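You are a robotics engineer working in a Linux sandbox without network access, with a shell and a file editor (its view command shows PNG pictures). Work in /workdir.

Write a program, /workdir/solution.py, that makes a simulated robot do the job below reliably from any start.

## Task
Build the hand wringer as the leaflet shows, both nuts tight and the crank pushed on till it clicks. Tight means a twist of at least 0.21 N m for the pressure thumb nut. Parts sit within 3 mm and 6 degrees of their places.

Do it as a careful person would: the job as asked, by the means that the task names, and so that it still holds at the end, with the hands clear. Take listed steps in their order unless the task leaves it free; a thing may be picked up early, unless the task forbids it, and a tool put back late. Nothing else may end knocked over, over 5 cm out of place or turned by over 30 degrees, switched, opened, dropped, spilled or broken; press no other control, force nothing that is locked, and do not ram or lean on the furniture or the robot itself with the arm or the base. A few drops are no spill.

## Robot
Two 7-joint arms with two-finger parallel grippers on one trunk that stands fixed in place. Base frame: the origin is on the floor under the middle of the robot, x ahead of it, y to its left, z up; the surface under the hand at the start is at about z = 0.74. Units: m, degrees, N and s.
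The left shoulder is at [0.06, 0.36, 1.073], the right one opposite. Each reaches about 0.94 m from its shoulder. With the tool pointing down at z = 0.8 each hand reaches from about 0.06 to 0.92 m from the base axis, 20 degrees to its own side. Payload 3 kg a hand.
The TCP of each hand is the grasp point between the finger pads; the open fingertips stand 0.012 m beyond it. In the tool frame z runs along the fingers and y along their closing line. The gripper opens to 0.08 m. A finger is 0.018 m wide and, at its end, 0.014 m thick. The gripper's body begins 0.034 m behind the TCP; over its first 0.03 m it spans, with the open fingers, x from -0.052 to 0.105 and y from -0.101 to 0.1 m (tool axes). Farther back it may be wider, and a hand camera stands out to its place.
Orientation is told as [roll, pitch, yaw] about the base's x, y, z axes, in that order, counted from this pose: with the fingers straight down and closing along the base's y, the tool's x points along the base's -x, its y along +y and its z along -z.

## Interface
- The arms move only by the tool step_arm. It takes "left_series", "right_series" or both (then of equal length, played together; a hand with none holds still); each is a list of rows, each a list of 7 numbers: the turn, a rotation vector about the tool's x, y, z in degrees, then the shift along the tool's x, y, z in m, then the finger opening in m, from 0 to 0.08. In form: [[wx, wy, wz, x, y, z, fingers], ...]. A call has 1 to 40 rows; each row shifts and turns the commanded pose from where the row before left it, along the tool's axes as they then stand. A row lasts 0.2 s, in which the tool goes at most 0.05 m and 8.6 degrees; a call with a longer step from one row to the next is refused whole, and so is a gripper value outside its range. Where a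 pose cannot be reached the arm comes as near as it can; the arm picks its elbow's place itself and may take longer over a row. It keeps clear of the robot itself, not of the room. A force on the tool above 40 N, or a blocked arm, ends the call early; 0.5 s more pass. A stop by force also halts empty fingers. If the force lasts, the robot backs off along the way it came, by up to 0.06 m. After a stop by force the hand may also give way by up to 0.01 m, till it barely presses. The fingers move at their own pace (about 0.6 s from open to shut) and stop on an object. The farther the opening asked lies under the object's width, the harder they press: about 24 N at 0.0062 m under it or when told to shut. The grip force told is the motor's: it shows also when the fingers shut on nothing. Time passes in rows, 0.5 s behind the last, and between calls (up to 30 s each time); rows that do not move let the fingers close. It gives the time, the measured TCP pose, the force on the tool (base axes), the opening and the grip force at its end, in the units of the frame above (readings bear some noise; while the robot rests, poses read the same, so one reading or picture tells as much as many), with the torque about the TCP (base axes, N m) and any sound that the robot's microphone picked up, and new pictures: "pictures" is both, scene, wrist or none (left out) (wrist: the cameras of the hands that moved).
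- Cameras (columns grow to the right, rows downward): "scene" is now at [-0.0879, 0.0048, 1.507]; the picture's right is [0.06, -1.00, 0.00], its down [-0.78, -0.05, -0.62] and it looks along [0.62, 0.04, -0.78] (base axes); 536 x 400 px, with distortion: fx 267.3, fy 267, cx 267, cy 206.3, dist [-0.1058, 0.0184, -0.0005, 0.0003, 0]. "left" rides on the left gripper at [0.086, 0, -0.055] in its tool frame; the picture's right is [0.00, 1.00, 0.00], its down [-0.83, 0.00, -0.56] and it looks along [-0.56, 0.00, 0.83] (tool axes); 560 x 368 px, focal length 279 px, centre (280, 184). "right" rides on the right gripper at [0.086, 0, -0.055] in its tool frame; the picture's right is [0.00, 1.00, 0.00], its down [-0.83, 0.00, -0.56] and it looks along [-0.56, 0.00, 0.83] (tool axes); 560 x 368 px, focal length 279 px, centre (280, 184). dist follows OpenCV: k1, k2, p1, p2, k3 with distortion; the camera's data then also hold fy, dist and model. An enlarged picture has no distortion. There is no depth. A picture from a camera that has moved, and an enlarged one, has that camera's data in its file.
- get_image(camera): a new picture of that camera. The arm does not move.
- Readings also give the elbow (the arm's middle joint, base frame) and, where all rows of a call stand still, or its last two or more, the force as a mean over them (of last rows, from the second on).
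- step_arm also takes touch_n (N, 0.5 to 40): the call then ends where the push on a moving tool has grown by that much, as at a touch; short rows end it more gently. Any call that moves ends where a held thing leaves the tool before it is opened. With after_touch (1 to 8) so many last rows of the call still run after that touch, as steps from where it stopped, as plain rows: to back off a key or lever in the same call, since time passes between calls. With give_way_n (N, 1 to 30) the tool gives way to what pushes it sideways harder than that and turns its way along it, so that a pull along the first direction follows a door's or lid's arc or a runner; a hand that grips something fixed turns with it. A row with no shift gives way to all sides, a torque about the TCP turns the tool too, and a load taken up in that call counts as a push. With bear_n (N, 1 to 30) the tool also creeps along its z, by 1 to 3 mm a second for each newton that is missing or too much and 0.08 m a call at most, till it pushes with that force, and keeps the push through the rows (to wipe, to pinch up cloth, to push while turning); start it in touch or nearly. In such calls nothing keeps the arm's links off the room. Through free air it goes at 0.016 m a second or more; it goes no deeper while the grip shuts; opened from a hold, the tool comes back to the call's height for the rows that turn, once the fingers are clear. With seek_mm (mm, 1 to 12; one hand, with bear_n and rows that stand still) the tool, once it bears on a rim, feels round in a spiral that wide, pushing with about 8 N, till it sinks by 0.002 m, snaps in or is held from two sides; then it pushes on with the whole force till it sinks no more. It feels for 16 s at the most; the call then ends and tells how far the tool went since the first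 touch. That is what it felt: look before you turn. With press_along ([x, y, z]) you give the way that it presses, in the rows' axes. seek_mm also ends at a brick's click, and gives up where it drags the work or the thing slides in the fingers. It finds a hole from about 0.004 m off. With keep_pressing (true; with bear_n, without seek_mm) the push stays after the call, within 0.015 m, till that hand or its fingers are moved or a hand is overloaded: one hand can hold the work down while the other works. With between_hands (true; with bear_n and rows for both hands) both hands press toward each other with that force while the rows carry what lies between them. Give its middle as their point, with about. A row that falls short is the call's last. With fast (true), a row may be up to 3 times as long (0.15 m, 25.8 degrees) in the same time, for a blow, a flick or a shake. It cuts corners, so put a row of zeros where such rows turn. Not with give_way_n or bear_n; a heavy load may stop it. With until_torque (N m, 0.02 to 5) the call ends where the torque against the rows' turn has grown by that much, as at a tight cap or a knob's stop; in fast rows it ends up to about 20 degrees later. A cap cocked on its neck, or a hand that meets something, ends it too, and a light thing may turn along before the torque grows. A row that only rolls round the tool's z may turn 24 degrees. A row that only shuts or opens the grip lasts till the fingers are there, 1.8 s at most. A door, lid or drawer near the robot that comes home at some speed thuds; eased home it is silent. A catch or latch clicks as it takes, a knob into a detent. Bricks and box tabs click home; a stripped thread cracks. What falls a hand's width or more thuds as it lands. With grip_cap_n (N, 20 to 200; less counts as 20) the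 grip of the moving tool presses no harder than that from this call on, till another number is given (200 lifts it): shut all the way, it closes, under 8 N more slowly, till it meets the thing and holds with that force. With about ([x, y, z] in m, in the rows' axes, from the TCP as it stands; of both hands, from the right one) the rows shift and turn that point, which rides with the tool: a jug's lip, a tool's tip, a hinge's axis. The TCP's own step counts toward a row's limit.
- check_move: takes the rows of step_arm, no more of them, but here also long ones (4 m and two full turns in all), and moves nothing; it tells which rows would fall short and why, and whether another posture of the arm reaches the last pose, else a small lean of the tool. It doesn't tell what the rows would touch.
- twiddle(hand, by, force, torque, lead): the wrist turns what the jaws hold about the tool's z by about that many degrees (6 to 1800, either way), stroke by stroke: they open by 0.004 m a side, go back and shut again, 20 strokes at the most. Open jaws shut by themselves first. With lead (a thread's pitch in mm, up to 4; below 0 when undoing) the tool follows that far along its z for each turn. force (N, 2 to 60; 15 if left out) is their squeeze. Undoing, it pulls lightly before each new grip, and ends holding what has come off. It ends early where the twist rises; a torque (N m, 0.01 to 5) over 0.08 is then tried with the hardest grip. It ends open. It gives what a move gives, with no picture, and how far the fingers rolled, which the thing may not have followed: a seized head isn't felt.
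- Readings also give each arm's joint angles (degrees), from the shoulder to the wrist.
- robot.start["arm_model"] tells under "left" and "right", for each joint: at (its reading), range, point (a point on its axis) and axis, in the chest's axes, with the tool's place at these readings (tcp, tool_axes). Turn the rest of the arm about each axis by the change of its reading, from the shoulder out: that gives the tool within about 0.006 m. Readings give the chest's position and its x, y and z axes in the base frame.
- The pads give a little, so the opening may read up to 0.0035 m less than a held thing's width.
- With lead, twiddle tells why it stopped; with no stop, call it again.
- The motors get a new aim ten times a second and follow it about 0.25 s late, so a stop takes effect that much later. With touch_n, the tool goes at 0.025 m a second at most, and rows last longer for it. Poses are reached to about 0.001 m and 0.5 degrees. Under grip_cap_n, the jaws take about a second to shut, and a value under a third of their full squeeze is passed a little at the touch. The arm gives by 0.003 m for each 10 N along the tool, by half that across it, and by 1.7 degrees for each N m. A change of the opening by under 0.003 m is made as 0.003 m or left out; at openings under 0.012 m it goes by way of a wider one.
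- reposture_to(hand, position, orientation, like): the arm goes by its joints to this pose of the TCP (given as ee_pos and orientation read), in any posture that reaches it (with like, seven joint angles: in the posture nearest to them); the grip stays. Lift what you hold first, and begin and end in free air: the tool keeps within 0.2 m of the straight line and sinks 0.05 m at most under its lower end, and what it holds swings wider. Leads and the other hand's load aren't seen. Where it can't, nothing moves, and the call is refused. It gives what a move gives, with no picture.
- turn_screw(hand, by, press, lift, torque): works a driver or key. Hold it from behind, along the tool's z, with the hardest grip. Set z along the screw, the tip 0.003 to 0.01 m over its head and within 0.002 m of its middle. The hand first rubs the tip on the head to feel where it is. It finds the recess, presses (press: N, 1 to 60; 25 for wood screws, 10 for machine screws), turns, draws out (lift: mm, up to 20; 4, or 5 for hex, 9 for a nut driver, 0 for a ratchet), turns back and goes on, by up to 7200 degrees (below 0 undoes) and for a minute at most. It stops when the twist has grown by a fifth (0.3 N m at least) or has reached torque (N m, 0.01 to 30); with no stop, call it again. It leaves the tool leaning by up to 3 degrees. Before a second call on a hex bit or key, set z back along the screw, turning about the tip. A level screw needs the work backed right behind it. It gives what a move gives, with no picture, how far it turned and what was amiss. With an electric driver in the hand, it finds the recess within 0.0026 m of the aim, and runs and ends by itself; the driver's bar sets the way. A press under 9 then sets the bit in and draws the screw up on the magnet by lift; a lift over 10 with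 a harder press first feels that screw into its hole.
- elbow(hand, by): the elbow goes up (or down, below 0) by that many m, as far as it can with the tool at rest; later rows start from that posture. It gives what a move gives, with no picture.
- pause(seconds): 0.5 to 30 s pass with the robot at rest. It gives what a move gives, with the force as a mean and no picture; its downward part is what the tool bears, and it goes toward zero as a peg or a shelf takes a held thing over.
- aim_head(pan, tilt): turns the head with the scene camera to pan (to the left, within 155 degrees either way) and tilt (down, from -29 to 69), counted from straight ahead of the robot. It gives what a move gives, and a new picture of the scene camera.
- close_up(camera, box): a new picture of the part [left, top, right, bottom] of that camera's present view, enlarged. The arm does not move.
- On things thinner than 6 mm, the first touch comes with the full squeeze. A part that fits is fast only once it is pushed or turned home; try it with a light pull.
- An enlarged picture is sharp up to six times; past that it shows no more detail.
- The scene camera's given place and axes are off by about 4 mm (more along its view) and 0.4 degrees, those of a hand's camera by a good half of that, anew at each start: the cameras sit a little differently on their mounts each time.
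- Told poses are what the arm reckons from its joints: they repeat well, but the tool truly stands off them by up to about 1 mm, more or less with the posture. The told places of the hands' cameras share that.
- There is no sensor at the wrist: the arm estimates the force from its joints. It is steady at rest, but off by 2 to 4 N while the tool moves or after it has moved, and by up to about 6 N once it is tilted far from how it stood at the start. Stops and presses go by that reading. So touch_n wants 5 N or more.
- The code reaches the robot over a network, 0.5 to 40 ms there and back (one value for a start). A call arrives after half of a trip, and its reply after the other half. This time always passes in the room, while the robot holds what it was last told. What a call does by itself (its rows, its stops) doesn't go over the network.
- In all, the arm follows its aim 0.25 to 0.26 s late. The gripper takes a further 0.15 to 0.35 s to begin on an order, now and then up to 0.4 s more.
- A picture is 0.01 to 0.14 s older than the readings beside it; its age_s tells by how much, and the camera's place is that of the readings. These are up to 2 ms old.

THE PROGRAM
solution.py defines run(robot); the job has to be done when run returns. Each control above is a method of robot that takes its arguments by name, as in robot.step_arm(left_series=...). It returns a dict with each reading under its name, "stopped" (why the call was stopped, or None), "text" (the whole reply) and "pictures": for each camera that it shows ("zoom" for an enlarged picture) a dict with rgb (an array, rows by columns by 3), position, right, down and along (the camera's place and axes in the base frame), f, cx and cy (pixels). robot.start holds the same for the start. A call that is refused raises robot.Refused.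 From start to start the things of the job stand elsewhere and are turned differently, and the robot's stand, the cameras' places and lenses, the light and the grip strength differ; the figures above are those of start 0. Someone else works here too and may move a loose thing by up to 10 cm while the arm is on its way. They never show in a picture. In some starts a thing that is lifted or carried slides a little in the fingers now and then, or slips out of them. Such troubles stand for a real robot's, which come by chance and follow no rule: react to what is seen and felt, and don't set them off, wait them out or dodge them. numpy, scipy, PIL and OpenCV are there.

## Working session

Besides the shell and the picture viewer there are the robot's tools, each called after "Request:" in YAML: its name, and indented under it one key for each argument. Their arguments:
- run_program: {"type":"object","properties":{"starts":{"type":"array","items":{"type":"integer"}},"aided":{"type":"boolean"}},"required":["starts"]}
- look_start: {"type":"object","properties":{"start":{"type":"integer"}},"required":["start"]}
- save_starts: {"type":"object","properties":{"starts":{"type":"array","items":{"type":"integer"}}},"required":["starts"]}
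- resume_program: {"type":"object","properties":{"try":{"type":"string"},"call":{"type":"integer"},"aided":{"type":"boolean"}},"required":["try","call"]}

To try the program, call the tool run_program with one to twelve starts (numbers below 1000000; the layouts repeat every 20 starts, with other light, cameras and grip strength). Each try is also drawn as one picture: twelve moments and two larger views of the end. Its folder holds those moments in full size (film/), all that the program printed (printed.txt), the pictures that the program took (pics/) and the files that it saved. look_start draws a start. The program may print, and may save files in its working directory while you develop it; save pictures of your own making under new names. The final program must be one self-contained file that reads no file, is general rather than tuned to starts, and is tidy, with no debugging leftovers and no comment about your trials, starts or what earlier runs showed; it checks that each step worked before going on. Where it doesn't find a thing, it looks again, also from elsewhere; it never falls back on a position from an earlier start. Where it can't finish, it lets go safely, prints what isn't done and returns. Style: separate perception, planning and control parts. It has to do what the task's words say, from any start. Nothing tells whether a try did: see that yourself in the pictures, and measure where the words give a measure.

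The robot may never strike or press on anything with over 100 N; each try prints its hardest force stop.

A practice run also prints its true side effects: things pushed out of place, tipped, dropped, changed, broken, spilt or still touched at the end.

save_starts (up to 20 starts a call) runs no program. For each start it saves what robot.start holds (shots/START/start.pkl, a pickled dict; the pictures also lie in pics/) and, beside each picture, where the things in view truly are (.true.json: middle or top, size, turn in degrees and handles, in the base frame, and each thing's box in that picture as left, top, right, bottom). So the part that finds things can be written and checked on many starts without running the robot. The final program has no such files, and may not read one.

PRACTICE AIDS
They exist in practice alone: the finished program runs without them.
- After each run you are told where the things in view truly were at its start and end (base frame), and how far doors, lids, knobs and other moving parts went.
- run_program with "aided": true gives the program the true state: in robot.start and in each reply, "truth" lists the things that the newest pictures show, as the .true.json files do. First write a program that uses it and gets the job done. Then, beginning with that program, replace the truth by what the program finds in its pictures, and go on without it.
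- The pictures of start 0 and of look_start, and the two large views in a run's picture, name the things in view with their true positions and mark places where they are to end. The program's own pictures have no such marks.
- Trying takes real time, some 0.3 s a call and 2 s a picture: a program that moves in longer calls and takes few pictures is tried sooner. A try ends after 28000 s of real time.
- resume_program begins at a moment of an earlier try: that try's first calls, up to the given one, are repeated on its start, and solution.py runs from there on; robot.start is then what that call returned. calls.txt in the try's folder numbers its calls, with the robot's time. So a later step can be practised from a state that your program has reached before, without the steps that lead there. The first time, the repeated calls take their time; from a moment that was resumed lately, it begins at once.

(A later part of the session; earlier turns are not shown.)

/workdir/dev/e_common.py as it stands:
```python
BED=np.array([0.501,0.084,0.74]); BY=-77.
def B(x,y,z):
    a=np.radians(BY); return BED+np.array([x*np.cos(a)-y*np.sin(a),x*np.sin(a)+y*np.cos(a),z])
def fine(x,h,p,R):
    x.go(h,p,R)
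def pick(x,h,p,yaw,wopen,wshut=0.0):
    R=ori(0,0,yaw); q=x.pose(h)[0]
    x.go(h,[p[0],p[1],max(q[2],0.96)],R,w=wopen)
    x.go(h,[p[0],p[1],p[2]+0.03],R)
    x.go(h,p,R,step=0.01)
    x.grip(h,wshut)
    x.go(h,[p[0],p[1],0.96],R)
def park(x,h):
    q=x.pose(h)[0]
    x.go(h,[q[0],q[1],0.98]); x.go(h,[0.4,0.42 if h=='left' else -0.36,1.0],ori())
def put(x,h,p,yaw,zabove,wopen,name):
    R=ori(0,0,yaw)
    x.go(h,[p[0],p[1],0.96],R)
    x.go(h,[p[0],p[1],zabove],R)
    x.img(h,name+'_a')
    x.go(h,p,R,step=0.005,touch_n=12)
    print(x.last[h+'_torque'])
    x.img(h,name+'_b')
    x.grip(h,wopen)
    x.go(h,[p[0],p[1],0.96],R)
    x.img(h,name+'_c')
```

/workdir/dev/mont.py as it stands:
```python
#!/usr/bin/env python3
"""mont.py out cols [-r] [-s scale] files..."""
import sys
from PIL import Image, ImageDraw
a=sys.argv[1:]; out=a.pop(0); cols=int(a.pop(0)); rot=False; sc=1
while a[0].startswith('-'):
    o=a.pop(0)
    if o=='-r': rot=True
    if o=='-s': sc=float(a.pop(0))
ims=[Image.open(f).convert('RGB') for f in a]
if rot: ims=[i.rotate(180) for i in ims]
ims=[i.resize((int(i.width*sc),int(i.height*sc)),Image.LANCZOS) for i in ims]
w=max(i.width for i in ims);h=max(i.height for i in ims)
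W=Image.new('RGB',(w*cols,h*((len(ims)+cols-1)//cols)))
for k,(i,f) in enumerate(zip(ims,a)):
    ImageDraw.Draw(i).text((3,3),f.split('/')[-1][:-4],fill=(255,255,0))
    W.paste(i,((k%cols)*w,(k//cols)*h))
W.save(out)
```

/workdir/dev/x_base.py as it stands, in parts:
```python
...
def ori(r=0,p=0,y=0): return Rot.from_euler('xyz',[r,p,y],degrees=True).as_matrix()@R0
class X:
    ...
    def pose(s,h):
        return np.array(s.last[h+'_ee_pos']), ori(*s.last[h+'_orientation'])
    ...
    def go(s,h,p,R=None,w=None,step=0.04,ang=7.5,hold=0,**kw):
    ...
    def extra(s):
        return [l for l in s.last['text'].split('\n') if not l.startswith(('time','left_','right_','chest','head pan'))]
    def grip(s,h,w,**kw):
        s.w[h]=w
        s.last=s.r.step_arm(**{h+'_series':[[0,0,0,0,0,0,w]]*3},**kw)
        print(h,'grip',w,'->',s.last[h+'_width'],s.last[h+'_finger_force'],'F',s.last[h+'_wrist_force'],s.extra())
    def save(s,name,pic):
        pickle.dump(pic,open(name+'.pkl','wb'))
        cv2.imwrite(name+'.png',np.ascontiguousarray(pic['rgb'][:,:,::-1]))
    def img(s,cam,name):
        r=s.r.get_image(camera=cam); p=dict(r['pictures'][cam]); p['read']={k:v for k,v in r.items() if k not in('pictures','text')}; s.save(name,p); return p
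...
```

Request:
run_program:
  starts: [0]

```text
start 0: the program ran to its end; ended at 226 s after 168 calls; force stops 0; side effects: none; picture: runs/006_start0/film.png
truly, at the start (base frame, m): wringer bed middle [0.501, 0.084, 0.815], turned -77.0 degrees; lower bearing block middle [0.753, 0.445, 0.759], turned -84.0 degrees; middle bearing block middle [0.448, 0.343, 0.767], turned -90.0 degrees; top bearing block middle [0.448, 0.399, 0.758], turned -90.0 degrees; rubber buffer middle [0.39, 0.268, 0.755], turned -165.0 degrees; lower bearing block middle [0.378, 0.05, 0.759], turned 113.0 degrees; middle bearing block middle [0.448, -0.203, 0.767], turned -90.0 degrees; top bearing block middle [0.448, -0.259, 0.758], turned -90.0 degrees; rubber buffer middle [0.448, -0.315, 0.755], turned -90.0 degrees; drip tray middle [0.535, -0.184, 0.756], turned -90.0 degrees; cream drive roller middle [0.614, -0.24, 0.767], turned 0.0 degrees; red top roller middle [0.614, 0.38, 0.767], turned 0.0 degrees; top bar middle [0.535, 0.38, 0.755], turned -90.0 degrees; pressure thumb nut middle [0.352, 0.153, 0.747], turned 81.0 degrees; pressure thumb nut middle [0.347, -0.023, 0.747], turned 77.0 degrees; crank middle [0.534, -0.325, 0.759], turned 67.0 degrees
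truly, at the end (base frame, m): wringer bed middle [0.501, 0.084, 0.815], turned -77.0 degrees; lower bearing block middle [0.479, 0.18, 0.779], turned -77.0 degrees; middle bearing block middle [0.479, 0.179, 0.816], turned -77.0 degrees; lower bearing block middle [0.523, -0.011, 0.779], turned 103.0 degrees; middle bearing block middle [0.523, -0.012, 0.816], turned -77.0 degrees; drip tray middle [0.501, 0.084, 0.767], turned -77.0 degrees; cream drive roller middle [0.502, 0.075, 0.797], turned 13.0 degrees; red top roller middle [0.502, 0.083, 0.834], turned 13.0 degrees; top bar middle [0.501, 0.084, 0.872], turned -77.0 degrees; pressure thumb nut middle [0.352, 0.153, 0.747], turned 81.0 degrees; pressure thumb nut middle [0.347, -0.023, 0.747], turned 77.0 degrees; crank middle [0.534, -0.325, 0.759], turned 67.0 degrees; wringer leaflet middle [0.776, 0.057, 0.873], turned -91.0 degrees; wringer crank board middle [0.499, -0.24, 0.747], turned -90.0 degrees; wringer bar board middle [0.5, 0.38, 0.747], turned -90.0 degrees; striped t-shirt middle [0.568, -0.661, 0.772], its own corners (two of the hem, then the upper outer ends) [[0.489, -0.665, 0.741], [0.561, -0.657, 0.741], [0.617, -0.759, 0.741], [0.513, -0.584, 0.741]], the middle of its top edge [0.652, -0.683, 0.745], 20% lying open
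.479  0.1795 0.908 ] err mm [-0.1  0.1 -0.3] deg [ 0.22 -0.05  0.1 ] F [0.4, -0.2, -0.9] w 0.0172 24.1 stop None ["left joints allow a turn about the tool's z of: [240.0, -80.0]"]
left t=205.0 -> [0.479  0.1795 0.864 ] err mm [ 0.  -0.3  1. ] deg [-0.31  0.03  0.1 ] F [-1.7, 2.1, 2.4] w 0.0172 23.8 stop None ["left joints allow a turn about the tool's z of: [250.0, -90.0]"]
[-0.23, 0.22, 0.06]
left grip 0.04 -> 0.04 0.1 F [-0.1, 1.3, -1.3] ["left joints allow a turn about the tool's z of: [250.0, -90.0]"]
left t=207.7 -> [0.479  0.1795 0.96  ] err mm [-0.8 -0.2  0.2] deg [ 0.22 -0.05  0.1 ] F [0.6, 0.7, -0.6] w 0.04 0.2 stop None ["left joints allow a turn about the tool's z of: [250.0, -80.0]"]
left t=211.1 -> [0.535  0.38   0.9602] err mm [ 1.3 -0.6 -0.2] deg [-0.3  0.2 -0.3] F [0.9, 0.1, 0.2] w 0.0751 0.0 stop None ["left joints allow a turn about the tool's z of: [110.0, -210.0]"]
left t=212.6 -> [0.535 0.38  0.793] err mm [0.7 1.4 0. ] deg [0.2 0.1 0. ] F [0.2, -0.2, 1.1] w 0.0751 0.1 stop None ["left joints allow a turn about the tool's z of: [160.0, -260.0]"]
left t=214.0 -> [0.535 0.38  0.763] err mm [-0.4 -0.4  0.2] deg [ 0.2  0.1 -0.1] F [-0.7, 0.3, 0.5] w 0.0751 0.2 stop None ["left joints allow a turn about the tool's z of: [160.0, -260.0]"]
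left grip 0.0 -> 0.0538 24.0 F [0.0, -0.2, -0.2] ["left joints allow a turn about the tool's z of: [160.0, -260.0]"]
left t=217.2 -> [0.535 0.38  0.96 ] err mm [-0.2  0.9 -0.5] deg [ 0.   0.1 -0.1] F [0.7, 2.2, -4.3] w 0.0538 24.0 stop None ["left joints allow a turn about the tool's z of: [120.0, -210.0]"]
left t=219.3 -> [0.501 0.084 0.96 ] err mm [ 0.8 -0.8  1.4] deg [-0.12  0.08 -0.2 ] F [1.1, 1.5, -2.5] w 0.0538 24.0 stop None ["left joints allow a turn about the tool's z of: [160.0, -160.0]"]
left t=220.2 -> [0.501 0.084 0.908] err mm [-0.4  0.4  0.8] deg [-0.29 -0.07  0.4 ] F [-0.7, -0.1, -3.2] w 0.0538 23.9 stop None ["left joints allow a turn about the tool's z of: [170.0, -170.0]"]
left t=222.2 -> [0.501 0.084 0.876] err mm [ 0.1 -0.2  3.8] deg [ 0.02 -0.1  -0.1 ] F [-2.6, 3.5, 5.1] w 0.0538 24.0 stop None ["left joints allow a turn about the tool's z of: [170.0, -200.0]"]
[-0.36, 0.17, 0.03]
left grip 0.07 -> 0.0699 0.1 F [1.1, 0.7, -1.5] ["left joints allow a turn about the tool's z of: [170.0, -200.0]"]
left t=225.6 -> [0.501 0.084 0.96 ] err mm [ 0.6 -0.3 -4.3] deg [-0.08 -0.12 -0.1 ] F [0.6, -0.9, 0.1] w 0.0699 0.0 stop None ["left joints allow a turn about the tool's z of: [160.0, -160.0]"]
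```

```bash
cd /workdir; R=$(ls -d runs/* | tail -1); echo $R; sed 's/\["[a-z]* joints allow[^]]*\]"\]//; s/.[a-z]* joints allow.*\]"//' $R/printed.txt | grep -B2 -A1 '^\[' | cut -c1-260; dev/mont.py /tmp/a.png 4 -r -s 0.7 $R/{low1,tray,cream,mid1,red,top1,buf1,bar}_{a,c}.png
```

```text
runs/006_start0
right t=12.8 -> [ 0.523  -0.0115  0.931 ] err mm [-0.3 -0.3 -0.2] deg [-0.31  0.03  0.  ] F [0.4, -1.5, -0.7] w 0.0179 24.3 stop None 
right t=16.4 -> [ 0.523  -0.0115  0.859 ] err mm [-0.1  0.1 -0.3] deg [ 0.19 -0.37  0.  ] F [-0.3, -1.1, -2.0] w 0.0179 24.0 stop None 
[0.1, 0.07, 0.18]
right grip 0.04 -> 0.0398 0.0 F [-0.1, -1.1, -1.2] 
--
right t=31.2 -> [0.4965 0.1035 0.8   ] err mm [-0.   1.   0.7] deg [ 0.14 -0.17 -0.2 ] F [0.2, 0.0, -1.2] w 0.0554 23.8 stop None 
right t=33.1 -> [0.4965 0.1035 0.776 ] err mm [ 0.2 -0.4  1. ] deg [ 0.02 -0.1   0.2 ] F [-0.1, -1.0, -0.1] w 0.0554 23.6 stop stopped in row 5 (right hand): the force on the tool changed by as much as was asked; the commanded pose now lies on the row's line, 
[0.04, -0.05, 0.26]
right grip 0.068 -> 0.0684 0.1 F [-0.3, -1.0, -0.2] 
--
left t=52.1 -> [0.479  0.1795 0.931 ] err mm [ 0.2 -0.4  0.1] deg [-0.17 -0.14 -0.1 ] F [0.3, 0.5, 0.0] w 0.0179 24.0 stop None 
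left t=55.7 -> [0.479  0.1795 0.859 ] err mm [-0.1 -0.3  0.3] deg [-0.1  -0.02 -0.2 ] F [-0.6, -0.7, 0.2] w 0.0179 23.9 stop None 
[0.01, -0.04, 0.09]
left grip 0.04 -> 0.0398 0.0 F [-0.6, -0.9, 1.1] 
--
right t=74.0 -> [0.4965 0.1035 0.82  ] err mm [-0.3 -0.4  1. ] deg [-0.12  0.07 -0.  ] F [1.2, 0.5, -4.1] w 0.0356 23.5 stop None 
right t=75.8 -> [0.4965 0.1035 0.796 ] err mm [-0.3  0.4  2. ] deg [-0.12  0.07 -0.  ] F [-1.2, -1.9, 1.3] w 0.0356 24.3 stop None 
[-0.05, -0.01, 0.06]
right grip 0.05 -> 0.0497 0.0 F [-0.2, -0.8, -0.5] 
--
right t=90.8 -> [ 0.523  -0.0115  0.929 ] err mm [-0.6 -0.9  0.4] deg [ 0.09 -0.39  0.2 ] F [0.5, -1.1, -1.7] w 0.0177 24.2 stop None 
right t=94.4 -> [ 0.523  -0.0115  0.859 ] err mm [ 0.3 -0.3  0.3] deg [-0.05  0.19  0.2 ] F [-0.3, -0.8, -0.6] w 0.0177 24.1 stop None 
[0.08, 0.05, 0.04]
right grip 0.04 -> 0.0398 0.0 F [-0.2, -0.9, -0.5] 
--
left t=109.7 -> [0.479  0.1795 0.929 ] err mm [ 1.1 -0.3  0.6] deg [-0.03 -0.31  0.4 ] F [0.4, 1.8, 0.9] w 0.0177 23.8 stop None 
left t=111.2 -> [0.479  0.1795 0.859 ] err mm [ 1.5 -0.3 63. ] deg [ 0.07 -0.29  0.4 ] F [-1.2, 2.4, -0.5] w 0.0177 23.9 stop stopped in row 4 (left hand): the force on the tool changed by as much as was asked; the commanded pose now lies on the row's line, as
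[-0.54, -0.08, -0.03]
left grip 0.04 -> 0.0398 0.1 F [-0.7, 2.6, -1.2] 
--
left t=126.4 -> [0.5055 0.0645 0.86  ] err mm [-0.8 -0.2 -0.1] deg [0.05 0.22 0.2 ] F [-0.2, 1.3, -2.8] w 0.0356 24.0 stop None 
left t=128.5 -> [0.5055 0.0645 0.832 ] err mm [0.5 0.2 3.7] deg [0.25 0.26 0.1 ] F [-0.8, 1.0, -2.2] w 0.0356 23.7 stop stopped in row 6 (left hand): the force on the tool changed by as much as was asked; the commanded pose now lies on the row's line, as far a
[-0.47, 0.02, 0.04]
left grip 0.05 -> 0.0497 0.1 F [-0.5, 0.3, -2.1] 
--
left t=142.8 -> [0.479  0.1795 0.911 ] err mm [0.1 0.5 0.7] deg [ 0.07 -0.29  0.4 ] F [0.7, 0.3, 0.5] w 0.0177 24.1 stop None 
left t=145.6 -> [0.479  0.1795 0.859 ] err mm [ 0.2  0.4 -0.3] deg [ 0.03  0.31 -0.1 ] F [0.2, -3.3, 0.5] w 0.0177 23.6 stop None 
[-0.06, -0.15, 0.06]
left grip 0.04 -> 0.039 0.0 F [-0.7, 2.6, 1.6] 
--
right t=163.5 -> [ 0.523  -0.0115  0.911 ] err mm [-0.2  0.3  0.4] deg [-0.05 -0.22  0.2 ] F [0.1, 0.2, -2.4] w 0.0177 24.2 stop None 
right t=165.5 -> [ 0.523  -0.0115  0.859 ] err mm [ 0.3  0.7 30.1] deg [ 0.05 -0.19  0.2 ] F [-0.6, -2.7, 0.0] w 0.0177 24.7 stop stopped in row 7 (right hand): the force on the tool changed by as much as was asked; the commanded pose now lies on the row's lin
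[0.02, 0.05, 0.11]
right grip 0.04 -> 0.0398 0.1 F [-0.3, -2.3, -0.7] 
--
right t=180.7 -> [ 0.523  -0.0115  0.908 ] err mm [-0.1  0.5  0. ] deg [-0.02  0.1  -0.1 ] F [1.1, 0.1, -0.6] w 0.0172 24.2 stop None 
right t=183.1 -> [ 0.523  -0.0115  0.864 ] err mm [-0.   0.2  4. ] deg [ 0.22 -0.05  0.4 ] F [0.5, 0.3, 9.5] w 0.0172 24.0 stop None 
[0.07, 0.02, 0.16]
right grip 0.04 -> 0.04 0.0 F [-0.4, -0.3, -0.6] 
--
left t=202.6 -> [0.479  0.1795 0.908 ] err mm [-0.1  0.1 -0.3] deg [ 0.22 -0.05  0.1 ] F [0.4, -0.2, -0.9] w 0.0172 24.1 stop None 
left t=205.0 -> [0.479  0.1795 0.864 ] err mm [ 0.  -0.3  1. ] deg [-0.31  0.03  0.1 ] F [-1.7, 2.1, 2.4] w 0.0172 23.8 stop None 
[-0.23, 0.22, 0.06]
left grip 0.04 -> 0.04 0.1 F [-0.1, 1.3, -1.3] 
--
left t=220.2 -> [0.501 0.084 0.908] err mm [-0.4  0.4  0.8] deg [-0.29 -0.07  0.4 ] F [-0.7, -0.1, -3.2] w 0.0538 23.9 stop None 
left t=222.2 -> [0.501 0.084 0.876] err mm [ 0.1 -0.2  3.8] deg [ 0.02 -0.1  -0.1 ] F [-2.6, 3.5, 5.1] w 0.0538 24.0 stop None 
[-0.36, 0.17, 0.03]
left grip 0.07 -> 0.0699 0.1 F [1.1, 0.7, -1.5] 
```

View /tmp/a.png

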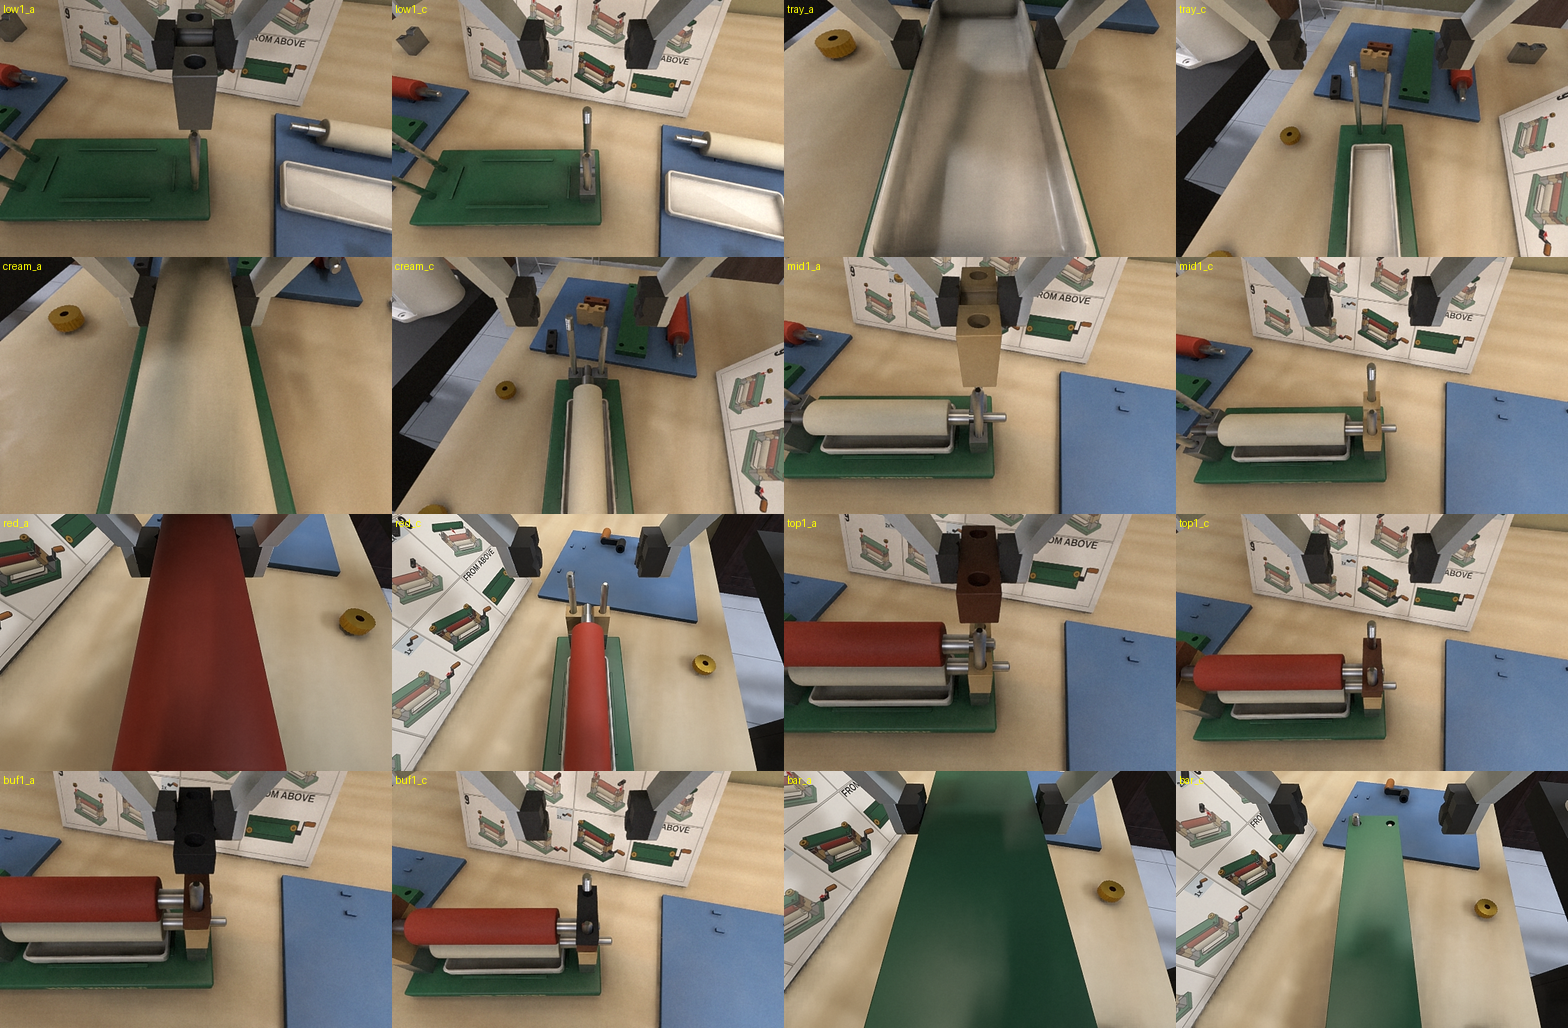

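```bash
cd /workdir; grep -ic -E "sound|thud" runs/006_start0/printed.txt; grep -m1 -o "stopped in row 5.*" runs/006_start0/printed.txt
sed -i 's/if not l.startswith((.time.,.left_.,.right_.,.chest.,.head pan.))/if not l.startswith(("time","left_","right_","chest","head pan","left joints","right joints"))/' dev/x_base.py
cat > dev/e1.py <<'EOF'
def run(robot):
    x=X(robot); x.w['left']=0.07; x.w['right']=0.04
    park(x,'left')
    h='right'
    pick(x,h,[0.347,-0.023,0.754],0,0.05)
    p=B(0.098,0.018,0); R=ori(0,0,13)
    x.go(h,[p[0],p[1],0.96],R)
    x.go(h,[p[0],p[1],0.74+0.149+0.014+0.004],R)
    x.img(h,'nut_a')
    x.go(h,[p[0],p[1],0.74+0.149+0.014-0.008],R,step=0.002,touch_n=6)
    x.img(h,'nut_b')
    for i in range(4):
        t=time.time()
        x.last=r=robot.twiddle(hand=h,by=1800,force=15,torque=0.3,lead=1.25)
        print(r['time'],time.time()-t,r['right_ee_pos'],r['right_orientation'],r['right_width'],r['right_wrist_force'],r['right_torque'],r['stopped'],x.extra(),[k for k in r if not k.startswith(('left','right'))])
        x.img(h,f'nut_c{i}')
        if r['stopped']: break
    q=x.pose(h)[0]
    x.go(h,[q[0],q[1],0.96],w=0.05)
    x.go(h,[q[0],q[1],0.96],R)
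    x.img(h,'nut_d')
EOF
cat dev/x_base.py dev/e_common.py dev/e1.py > solution.py
```

```text
0
stopped in row 5 (right hand): the force on the tool changed by as much as was asked; the commanded pose now lies on the row's line, as far along as the tool got ["right joints allow a turn about the tool's z of: [210.0, -190.0]", "stopped in row 5 (right hand): the force on the tool changed by as much as was asked; the commanded pose now lies on the row's line, as far along as the tool got"]
```

Request:
resume_program:
  try: "006_start0"
  call: 168

```text
start 0: the program ran to its end; ended at 375 s after 19 calls; force stops 0; side effects: none; picture: runs/007_start0/film.png
truly, at the start (base frame, m): wringer bed middle [0.501, 0.084, 0.815], turned -77.0 degrees; lower bearing block middle [0.753, 0.445, 0.759], turned -84.0 degrees; middle bearing block middle [0.448, 0.343, 0.767], turned -90.0 degrees; top bearing block middle [0.448, 0.399, 0.758], turned -90.0 degrees; rubber buffer middle [0.39, 0.268, 0.755], turned -165.0 degrees; lower bearing block middle [0.378, 0.05, 0.759], turned 113.0 degrees; middle bearing block middle [0.448, -0.203, 0.767], turned -90.0 degrees; top bearing block middle [0.448, -0.259, 0.758], turned -90.0 degrees; rubber buffer middle [0.448, -0.315, 0.755], turned -90.0 degrees; drip tray middle [0.535, -0.184, 0.756], turned -90.0 degrees; cream drive roller middle [0.614, -0.24, 0.767], turned 0.0 degrees; red top roller middle [0.614, 0.38, 0.767], turned 0.0 degrees; top bar middle [0.535, 0.38, 0.755], turned -90.0 degrees; pressure thumb nut middle [0.352, 0.153, 0.747], turned 81.0 degrees; pressure thumb nut middle [0.347, -0.023, 0.747], turned 77.0 degrees; crank middle [0.534, -0.325, 0.759], turned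 67.0 degrees
truly, at the end (base frame, m): wringer bed middle [0.501, 0.084, 0.815], turned -77.0 degrees; lower bearing block middle [0.479, 0.18, 0.779], turned -77.0 degrees; middle bearing block middle [0.479, 0.179, 0.816], turned -77.0 degrees; lower bearing block middle [0.523, -0.011, 0.779], turned 103.0 degrees; middle bearing block middle [0.523, -0.012, 0.816], turned -77.0 degrees; top bearing block middle [0.523, -0.012, 0.845], turned -77.0 degrees; rubber buffer middle [0.523, -0.012, 0.86], turned -77.0 degrees; drip tray middle [0.501, 0.084, 0.767], turned -77.0 degrees; cream drive roller middle [0.502, 0.075, 0.797], turned 13.0 degrees; red top roller middle [0.501, 0.082, 0.834], turned 13.0 degrees; top bar middle [0.501, 0.085, 0.873], turned -77.0 degrees; pressure thumb nut middle [0.352, 0.153, 0.747], turned 81.0 degrees; pressure thumb nut middle [0.54, -0.008, 0.885], turned -137.0 degrees; crank middle [0.534, -0.325, 0.759], turned 67.0 degrees; wringer leaflet middle [0.776, 0.057, 0.873], turned -91.0 degrees; wringer bar board middle [0.5, 0.38, 0.747], turned -90.0 degrees
left t=226.3 -> [0.5014 0.0836 0.98  ] err mm [-0.5  0.3 -0.7] deg [ 0.1   0.02 -0.  ] F [-0.3, 1.4, -1.0] w 0.0699 0.1 stop None []
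left t=229.1 -> [0.4  0.42 1.  ] err mm [-0.6 -0.5  1.7] deg [0.2 0.  0.4] F [0.6, -0.7, -0.9] w 0.0699 0.0 stop None []
right t=231.4 -> [ 0.347  -0.023   1.0011] err mm [-0.1 -0.2  0.8] deg [-0.3  0.2 -0.2] F [1.1, -0.4, -0.9] w 0.0502 0.1 stop None []
right t=233.1 -> [ 0.347 -0.023  0.784] err mm [-0.3  1.8 -0.4] deg [0.2 0.  0.2] F [0.4, 0.8, -1.0] w 0.0502 0.1 stop None []
right t=234.3 -> [ 0.347 -0.023  0.754] err mm [0.7 0.1 0. ] deg [0.2 0.  0.2] F [-0.1, -1.2, -0.7] w 0.0502 0.0 stop None []
right grip 0.0 -> 0.0289 23.8 F [1.5, -0.2, -1.1] []
right t=237.5 -> [ 0.347 -0.023  0.96 ] err mm [-0.5 -0.1 -0.2] deg [ 0.2  0.1 -0.1] F [1.0, 0.0, -3.2] w 0.0289 24.0 stop None []
right t=239.1 -> [ 0.5406 -0.0074  0.96  ] err mm [0.5 0.6 0.5] deg [-0.34 -0.29  0.3 ] F [-0.3, -1.0, 0.3] w 0.0289 24.5 stop None []
right t=240.0 -> [ 0.5406 -0.0074  0.907 ] err mm [-0.6  0.3  0.4] deg [ 0.15  0.24 -0.1 ] F [-0.6, 0.1, -0.8] w 0.0289 24.2 stop None []
right t=241.9 -> [ 0.5406 -0.0074  0.895 ] err mm [ 0.  -0.2  2.7] deg [ 0.05  0.22 -0.2 ] F [0.4, -0.8, 0.4] w 0.0286 23.7 stop stopped in row 7 (right hand): the force on the tool changed by as much as was asked; the commanded pose now lies on the row's line, as far along as the tool got ["stopped in row 7 (right hand): the force on the tool changed by as much as was asked; the commanded pose now lies on the row's line, as far along as the tool got"]
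303.8 135.8848352432251 [0.5404, -0.0069, 0.8944] [-0.1, 0.0, -67.3] 0.0447 [0.3, 0.9, -1.4] [-0.17, 0.04, 0.05] None ['fingers rolled: 980.0', 'strokes: 6'] ['stopped', 'text', 'time', 'chest position', 'chest axes', 'head pan, tilt', 'fingers rolled', 'strokes', 'pictures']
371.2 139.04313564300537 [0.5403, -0.008, 0.8921] [0.2, 0.6, 82.7] 0.0447 [0.2, -0.9, -0.3] [0.12, 0.11, 0.07] the twist at the wrist rose to the torque asked for ['fingers rolled: 645.0', 'strokes: 7', 'stopped: the twist at the wrist rose to the torque asked for'] ['stopped', 'text', 'time', 'chest position', 'chest axes', 'head pan, tilt', 'fingers rolled', 'strokes', 'pictures']
right t=372.7 -> [ 0.5403 -0.008   0.96  ] err mm [-0.5 -0.4 -0.1] deg [0. 0. 0.] F [-1.0, -0.7, -2.5] w 0.0499 0.0 stop None []
right t=375.2 -> [ 0.5403 -0.008   0.96  ] err mm [ 0.4  0.4 -0.1] deg [-0.04  0.19 -0.  ] F [0.2, -1.8, -1.2] w 0.0499 0.1 stop None []
```

```bash
cd /workdir; R=$(ls -d runs/* | tail -1); echo $R; dev/mont.py /tmp/a.png 4 -r -s 0.7 $R/nut*.png
```

```text
runs/007_start0
```

View /tmp/a.png

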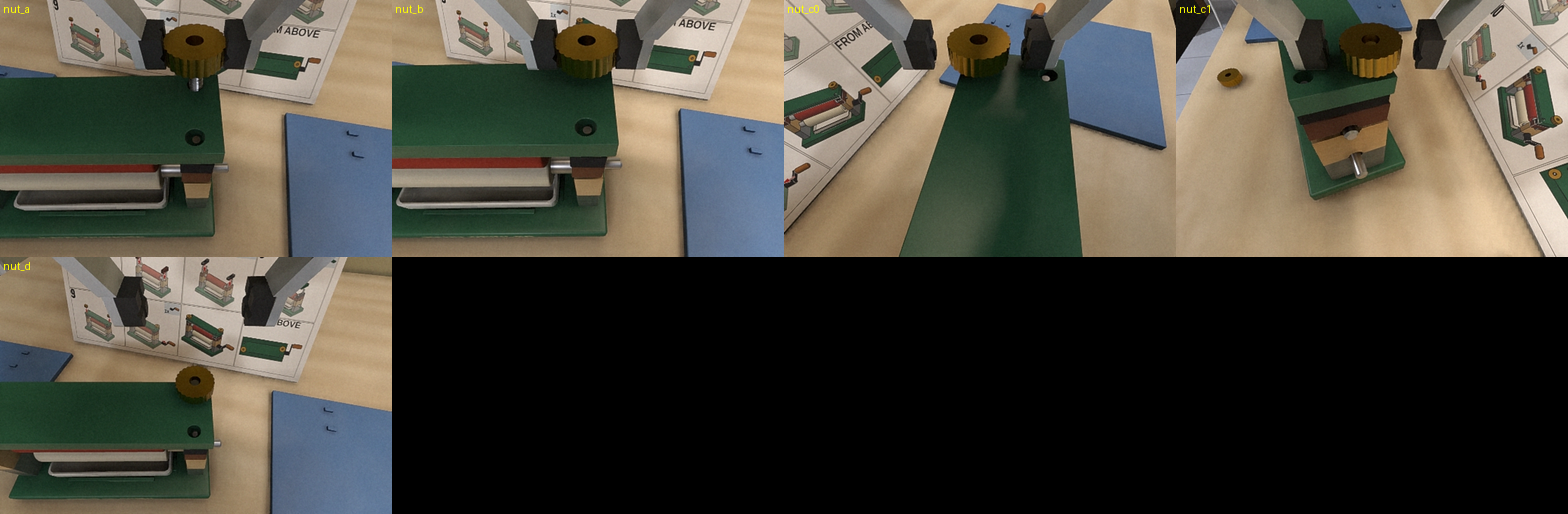

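```bash
cd /workdir
cat > dev/e1.py <<'EOF'
def run(robot):
    x=X(robot); x.w['left']=0.07; x.w['right']=0.04
    park(x,'left')
    h='right'
    # hub axis x=0.5135, handle x=0.5573; mouth y=-0.2868; arm back face y=-0.3176
    g=np.array([0.5573,-0.3176-0.015,0.7595+0.0055]); R=ori(0,-20,90)
    x.go(h,[g[0],g[1],0.96],R,w=0.04)
    x.go(h,g+[0,0,0.03],R); x.go(h,g,R,step=0.01); x.img(h,'cr_a'); x.grip(h,0)
    x.go(h,[g[0],g[1],0.90],R); x.img(h,'cr_b')
    R=ori(0,-20,103); back=0.0308+0.015
    p=B(0.126+0.01+back,0.0438,0.057+0.0055)
    x.go(h,[p[0],p[1],0.9],R); x.go(h,p,R); x.img(h,'cr_c')
    for k in range(26):
        m=0.128-k*0.001
        x.go(h,B(m+back,0.0438,0.0625),R); print('   mouth',round(m,4),x.last['right_torque'])
        if k%6==5: x.img(h,f'cr_d{k:02d}')
        if x.last['stopped']: break
    x.grip(h,0.04)
    x.go(h,B(0.13+back,0.0438,0.14),R); x.img(h,'cr_e')
EOF
cat dev/x_base.py dev/e_common.py dev/e1.py > solution.py
```

```text
(no output)
```

Request:
resume_program:
  try: "006_start0"
  call: 168

```text
start 0: the program ran to its end; ended at 267 s after 45 calls; force stops 0; side effects: none; picture: runs/008_start0/film.png
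truly, at the start (base frame, m): wringer bed middle [0.501, 0.084, 0.815], turned -77.0 degrees; lower bearing block middle [0.753, 0.445, 0.759], turned -84.0 degrees; middle bearing block middle [0.448, 0.343, 0.767], turned -90.0 degrees; top bearing block middle [0.448, 0.399, 0.758], turned -90.0 degrees; rubber buffer middle [0.39, 0.268, 0.755], turned -165.0 degrees; lower bearing block middle [0.378, 0.05, 0.759], turned 113.0 degrees; middle bearing block middle [0.448, -0.203, 0.767], turned -90.0 degrees; top bearing block middle [0.448, -0.259, 0.758], turned -90.0 degrees; rubber buffer middle [0.448, -0.315, 0.755], turned -90.0 degrees; drip tray middle [0.535, -0.184, 0.756], turned -90.0 degrees; cream drive roller middle [0.614, -0.24, 0.767], turned 0.0 degrees; red top roller middle [0.614, 0.38, 0.767], turned 0.0 degrees; top bar middle [0.535, 0.38, 0.755], turned -90.0 degrees; pressure thumb nut middle [0.352, 0.153, 0.747], turned 81.0 degrees; pressure thumb nut middle [0.347, -0.023, 0.747], turned 77.0 degrees; crank middle [0.534, -0.325, 0.759], turned 67.0 degrees
truly, at the end (base frame, m): wringer bed middle [0.501, 0.084, 0.815], turned -77.0 degrees; lower bearing block middle [0.479, 0.18, 0.779], turned -77.0 degrees; middle bearing block middle [0.479, 0.18, 0.816], turned -77.0 degrees; top bearing block middle [0.478, 0.179, 0.843], turned -77.0 degrees; rubber buffer middle [0.479, 0.18, 0.858], turned -77.0 degrees; lower bearing block middle [0.523, -0.011, 0.779], turned 103.0 degrees; middle bearing block middle [0.523, -0.012, 0.816], turned -77.0 degrees; top bearing block middle [0.523, -0.011, 0.846], turned -77.0 degrees; rubber buffer middle [0.522, -0.012, 0.861], turned -77.0 degrees; drip tray middle [0.501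, 0.084, 0.767], turned -77.0 degrees; cream drive roller middle [0.503, 0.077, 0.797], turned -167.0 degrees; red top roller middle [0.502, 0.083, 0.834], turned 13.0 degrees; top bar middle [0.501, 0.085, 0.872], turned -77.0 degrees; pressure thumb nut middle [0.352, 0.153, 0.747], turned 81.0 degrees; pressure thumb nut middle [0.347, -0.023, 0.747], turned 77.0 degrees; crank middle [0.541, -0.057, 0.777], turned -167.0 degrees
 [2.5, -1.4, -0.9] w 0.02 24.4 stop None []
   mouth 0.116 [0.1, 0.22, 0.11]
right t=254.5 -> [ 0.5798 -0.0628  0.8025] err mm [ 0.4  0.4 -0.4] deg [-0.12  0.07  0.13] F [1.5, -1.2, -1.5] w 0.02 23.9 stop None []
   mouth 0.115 [0.03, 0.17, 0.02]
right t=255.3 -> [ 0.5796 -0.0619  0.8025] err mm [-0.2  0.5 -0.2] deg [-0.02  0.09  0.13] F [1.9, -1.1, -0.8] w 0.02 24.1 stop None []
   mouth 0.114 [0.05, 0.11, -0.01]
right t=256.0 -> [ 0.5794 -0.0609  0.8025] err mm [ 0.2 -0.5 -0.2] deg [-0.12  0.07  0.13] F [1.9, -0.8, -0.8] w 0.02 23.9 stop None []
   mouth 0.113 [0.06, 0.09, -0.03]
right t=256.7 -> [ 0.5792 -0.0599  0.8025] err mm [ 0.2  0.1 -0.4] deg [ 0.31 -0.02 -0.33] F [1.5, -0.7, -2.4] w 0.02 23.8 stop None []
   mouth 0.112 [-0.03, 0.1, 0.04]
right t=257.5 -> [ 0.5789 -0.0589  0.8025] err mm [-0.4 -0.1  0.6] deg [ 0.24 -0.14  0.23] F [2.0, -1.3, -2.9] w 0.02 24.0 stop None []
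   mouth 0.111 [0.0, 0.17, 0.08]
right t=258.2 -> [ 0.5787 -0.058   0.8025] err mm [ 0.1 -0.4  0. ] deg [-0.19 -0.04 -0.  ] F [2.0, -3.7, -1.6] w 0.02 23.6 stop None []
   mouth 0.11 [0.09, 0.12, 0.16]
right t=259.0 -> [ 0.5785 -0.057   0.8025] err mm [ 0.8 -1.   0.2] deg [-0.27 -0.16  0.07] F [1.5, -5.5, -1.4] w 0.02 24.6 stop None []
   mouth 0.109 [-0.03, 0.01, 0.25]
right t=259.7 -> [ 0.5783 -0.056   0.8025] err mm [ 0.4 -0.9 -0.3] deg [0.03 0.3  0.3 ] F [3.0, -6.3, -3.2] w 0.02 23.5 stop None []
   mouth 0.108 [-0.01, 0.0, 0.23]
right t=260.4 -> [ 0.578  -0.055   0.8025] err mm [ 0.6 -1.4 -0.2] deg [ 0.14 -0.16 -0.27] F [3.6, -8.0, -2.6] w 0.02 23.9 stop None []
   mouth 0.107 [-0.09, 0.08, 0.42]
right t=261.2 -> [ 0.5778 -0.0541  0.8025] err mm [ 0.7 -1.2 -0.2] deg [-0.14  0.16  0.17] F [4.9, -10.2, -2.7] w 0.0203 23.9 stop None []
   mouth 0.106 [0.07, 0.16, 0.37]
right t=261.9 -> [ 0.5776 -0.0531  0.8025] err mm [ 1.  -0.6  0.9] deg [ 0.12 -0.07 -0.03] F [7.0, -11.6, -1.6] w 0.0205 23.3 stop None []
   mouth 0.105 [-0.12, 0.12, 0.45]
right t=262.7 -> [ 0.5774 -0.0521  0.8025] err mm [ 1.1 -1.   0.6] deg [ 0.12 -0.07 -0.03] F [9.0, -12.7, -1.9] w 0.0208 24.1 stop None []
   mouth 0.104 [-0.12, 0.1, 0.51]
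right t=263.4 -> [ 0.5772 -0.0511  0.8025] err mm [ 0.  -1.2  0.4] deg [-0.19 -0.04 -0.3 ] F [8.2, -14.3, -2.8] w 0.0205 23.8 stop None ['heard: snap']
   mouth 0.103 [-0.09, -0.04, 0.37]
right grip 0.04 -> 0.04 0.1 F [1.7, -0.3, -0.7] []
right t=266.9 -> [ 0.5832 -0.0774  0.88  ] err mm [-5.   8.4 -1.7] deg [ 0.19  0.04 -0.2 ] F [0.6, -1.9, -1.1] w 0.04 0.0 stop None []
```

```bash
cd /workdir; R=$(ls -d runs/* | tail -1); echo $R; sed -n '10,42p' $R/printed.txt | paste - - | sed 's/right //; s/-> \[[^]]*\]//' | cut -c1-200; dev/mont.py /tmp/a.png 4 -r -s 0.7 $R/cr*.png
```

```text
runs/008_start0
t=244.2  err mm [-0.5 -0.3  0.3] deg [ 0.06  0.21 -0.03] F [1.1, -0.7, -1.0] w 0.02 24.3 stop None []	   mouth 0.128 [0.01, 0.11, 0.03]
t=244.9  err mm [1.  0.  0.3] deg [-0.42 -0.39 -0.  ] F [1.5, -1.0, -1.6] w 0.02 24.0 stop None []	   mouth 0.127 [0.11, 0.14, 0.18]
t=245.6  err mm [-0.4  0.3 -0.2] deg [ 0.08  0.11 -0.07] F [1.5, -0.2, -1.5] w 0.02 23.7 stop None []	   mouth 0.126 [0.0, 0.14, 0.16]
t=246.3  err mm [-0.2 -0.6 -0.4] deg [ 0.08  0.11 -0.07] F [1.6, -0.2, -1.5] w 0.02 23.6 stop None []	   mouth 0.125 [-0.02, 0.14, 0.17]
t=247.1  err mm [-0.2  0.6  0.4] deg [0.08 0.11 0.03] F [1.7, -0.4, -1.0] w 0.02 23.7 stop None []	   mouth 0.124 [-0.04, 0.18, 0.02]
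t=247.8  err mm [-0.3 -0.6 -0.1] deg [ 0.14 -0.16  0.03] F [1.3, -0.2, -0.9] w 0.02 24.4 stop None []	   mouth 0.123 [0.03, 0.11, -0.07]
t=248.6  err mm [0.6 0.2 0.3] deg [-0.35 -0.27  0.13] F [2.5, -0.8, -1.4] w 0.02 23.8 stop None []	   mouth 0.122 [0.04, 0.3, 0.07]
t=249.3  err mm [ 0.  -0.1 -0.1] deg [0.15 0.23 0.17] F [1.2, -0.3, -2.9] w 0.02 24.3 stop None []	   mouth 0.121 [0.05, 0.2, 0.09]
t=250.1  err mm [ 0.4 -0.  -0.2] deg [0.15 0.23 0.17] F [1.1, -0.1, -3.0] w 0.02 23.8 stop None []	   mouth 0.12 [0.02, 0.12, 0.05]
t=250.8  err mm [-0.   0.3  0.3] deg [-0.25 -0.25 -0.37] F [2.0, -1.9, 0.5] w 0.02 23.9 stop None []	   mouth 0.119 [0.1, 0.23, -0.06]
t=251.5  err mm [ 0.1 -0.7  0.3] deg [ 0.24 -0.14  0.13] F [2.8, -2.4, 0.9] w 0.02 23.6 stop None []	   mouth 0.118 [0.01, 0.15, -0.11]
t=252.3  err mm [-0.6  0.5 -0.7] deg [-0.2   0.44  0.07] F [1.7, -1.4, 0.1] w 0.02 23.7 stop None []	   mouth 0.117 [0.14, 0.31, 0.02]
t=253.8  err mm [ 0.1  0.2 -0.1] deg [-0.01 -0.39 -0.34] F [2.5, -1.4, -0.9] w 0.02 24.4 stop None []	   mouth 0.116 [0.1, 0.22, 0.11]
t=254.5  err mm [ 0.4  0.4 -0.4] deg [-0.12  0.07  0.13] F [1.5, -1.2, -1.5] w 0.02 23.9 stop None []	   mouth 0.115 [0.03, 0.17, 0.02]
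t=255.3  err mm [-0.2  0.5 -0.2] deg [-0.02  0.09  0.13] F [1.9, -1.1, -0.8] w 0.02 24.1 stop None []	   mouth 0.114 [0.05, 0.11, -0.01]
t=256.0  err mm [ 0.2 -0.5 -0.2] deg [-0.12  0.07  0.13] F [1.9, -0.8, -0.8] w 0.02 23.9 stop None []	   mouth 0.113 [0.06, 0.09, -0.03]
t=256.7  err mm [ 0.2  0.1 -0.4] deg [ 0.31 -0.02 -0.33] F [1.5, -0.7, -2.4] w 0.02 23.8 stop None []	
```

View /tmp/a.png

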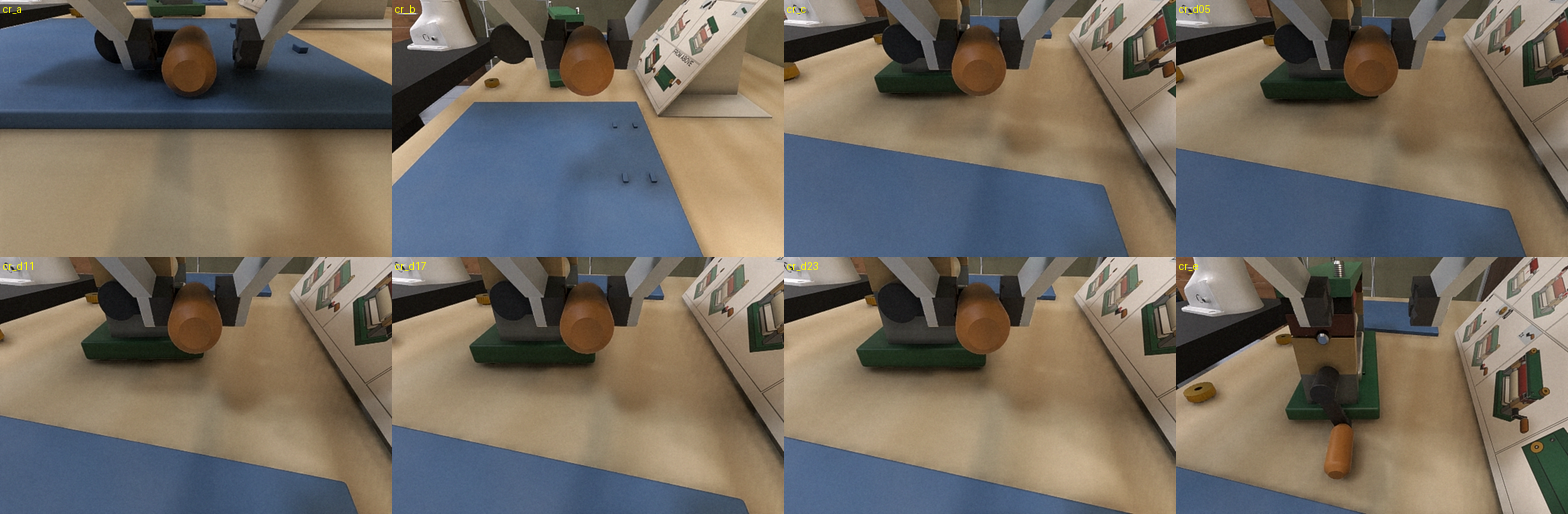

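```bash
cd /workdir
cat > dev/e1.py <<'EOF'
def run(robot):
    x=X(robot)
    t0=time.time()
    def campose(c,tilt,yaw=0):
        R=ori(0,34.2-tilt,yaw); return np.array(c)-R@np.array([0.086,0,-0.055]),R
    for k,(cx,tilt) in enumerate([(0.40,12),(0.48,33)]):
        rows={h:x.rows(h,*campose([cx,y,1.22],tilt)) for h,y in(('left',0.30),('right',-0.20))}
        n=max(map(len,rows.values()))
        x.last=robot.step_arm(**{h+'_series':r+[[0,0,0,0,0,0,.08]]*(n-len(r)) for h,r in rows.items()})
        print(x.last['stopped'])
        for h in('left','right'):
            T=[[robot.close_up(camera=h,box=[i*280,j*184,i*280+280,j*184+184]) for i in(0,1)] for j in(0,1)]
            p=dict(T[0][0]['pictures']['zoom'])
            p['tiles']=[{k:v for k,v in t['pictures']['zoom'].items() if k!='rgb'} for r in T for t in r]
            p['rgb']=np.vstack([np.hstack([t['pictures']['zoom']['rgb'] for t in r]) for r in T])
            p['truth']=[a for r in T for t in r for a in t.get('truth',[])]
            p['read']={k:v for k,v in T[0][0].items() if k not in('pictures','text','truth')}
            x.save(f'sv_{h}{k}',p)
    print(p['tiles'][0],p['tiles'][3],time.time()-t0)
EOF
cat dev/x_base.py dev/e1.py > solution.py
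```

```text
(no output)
```

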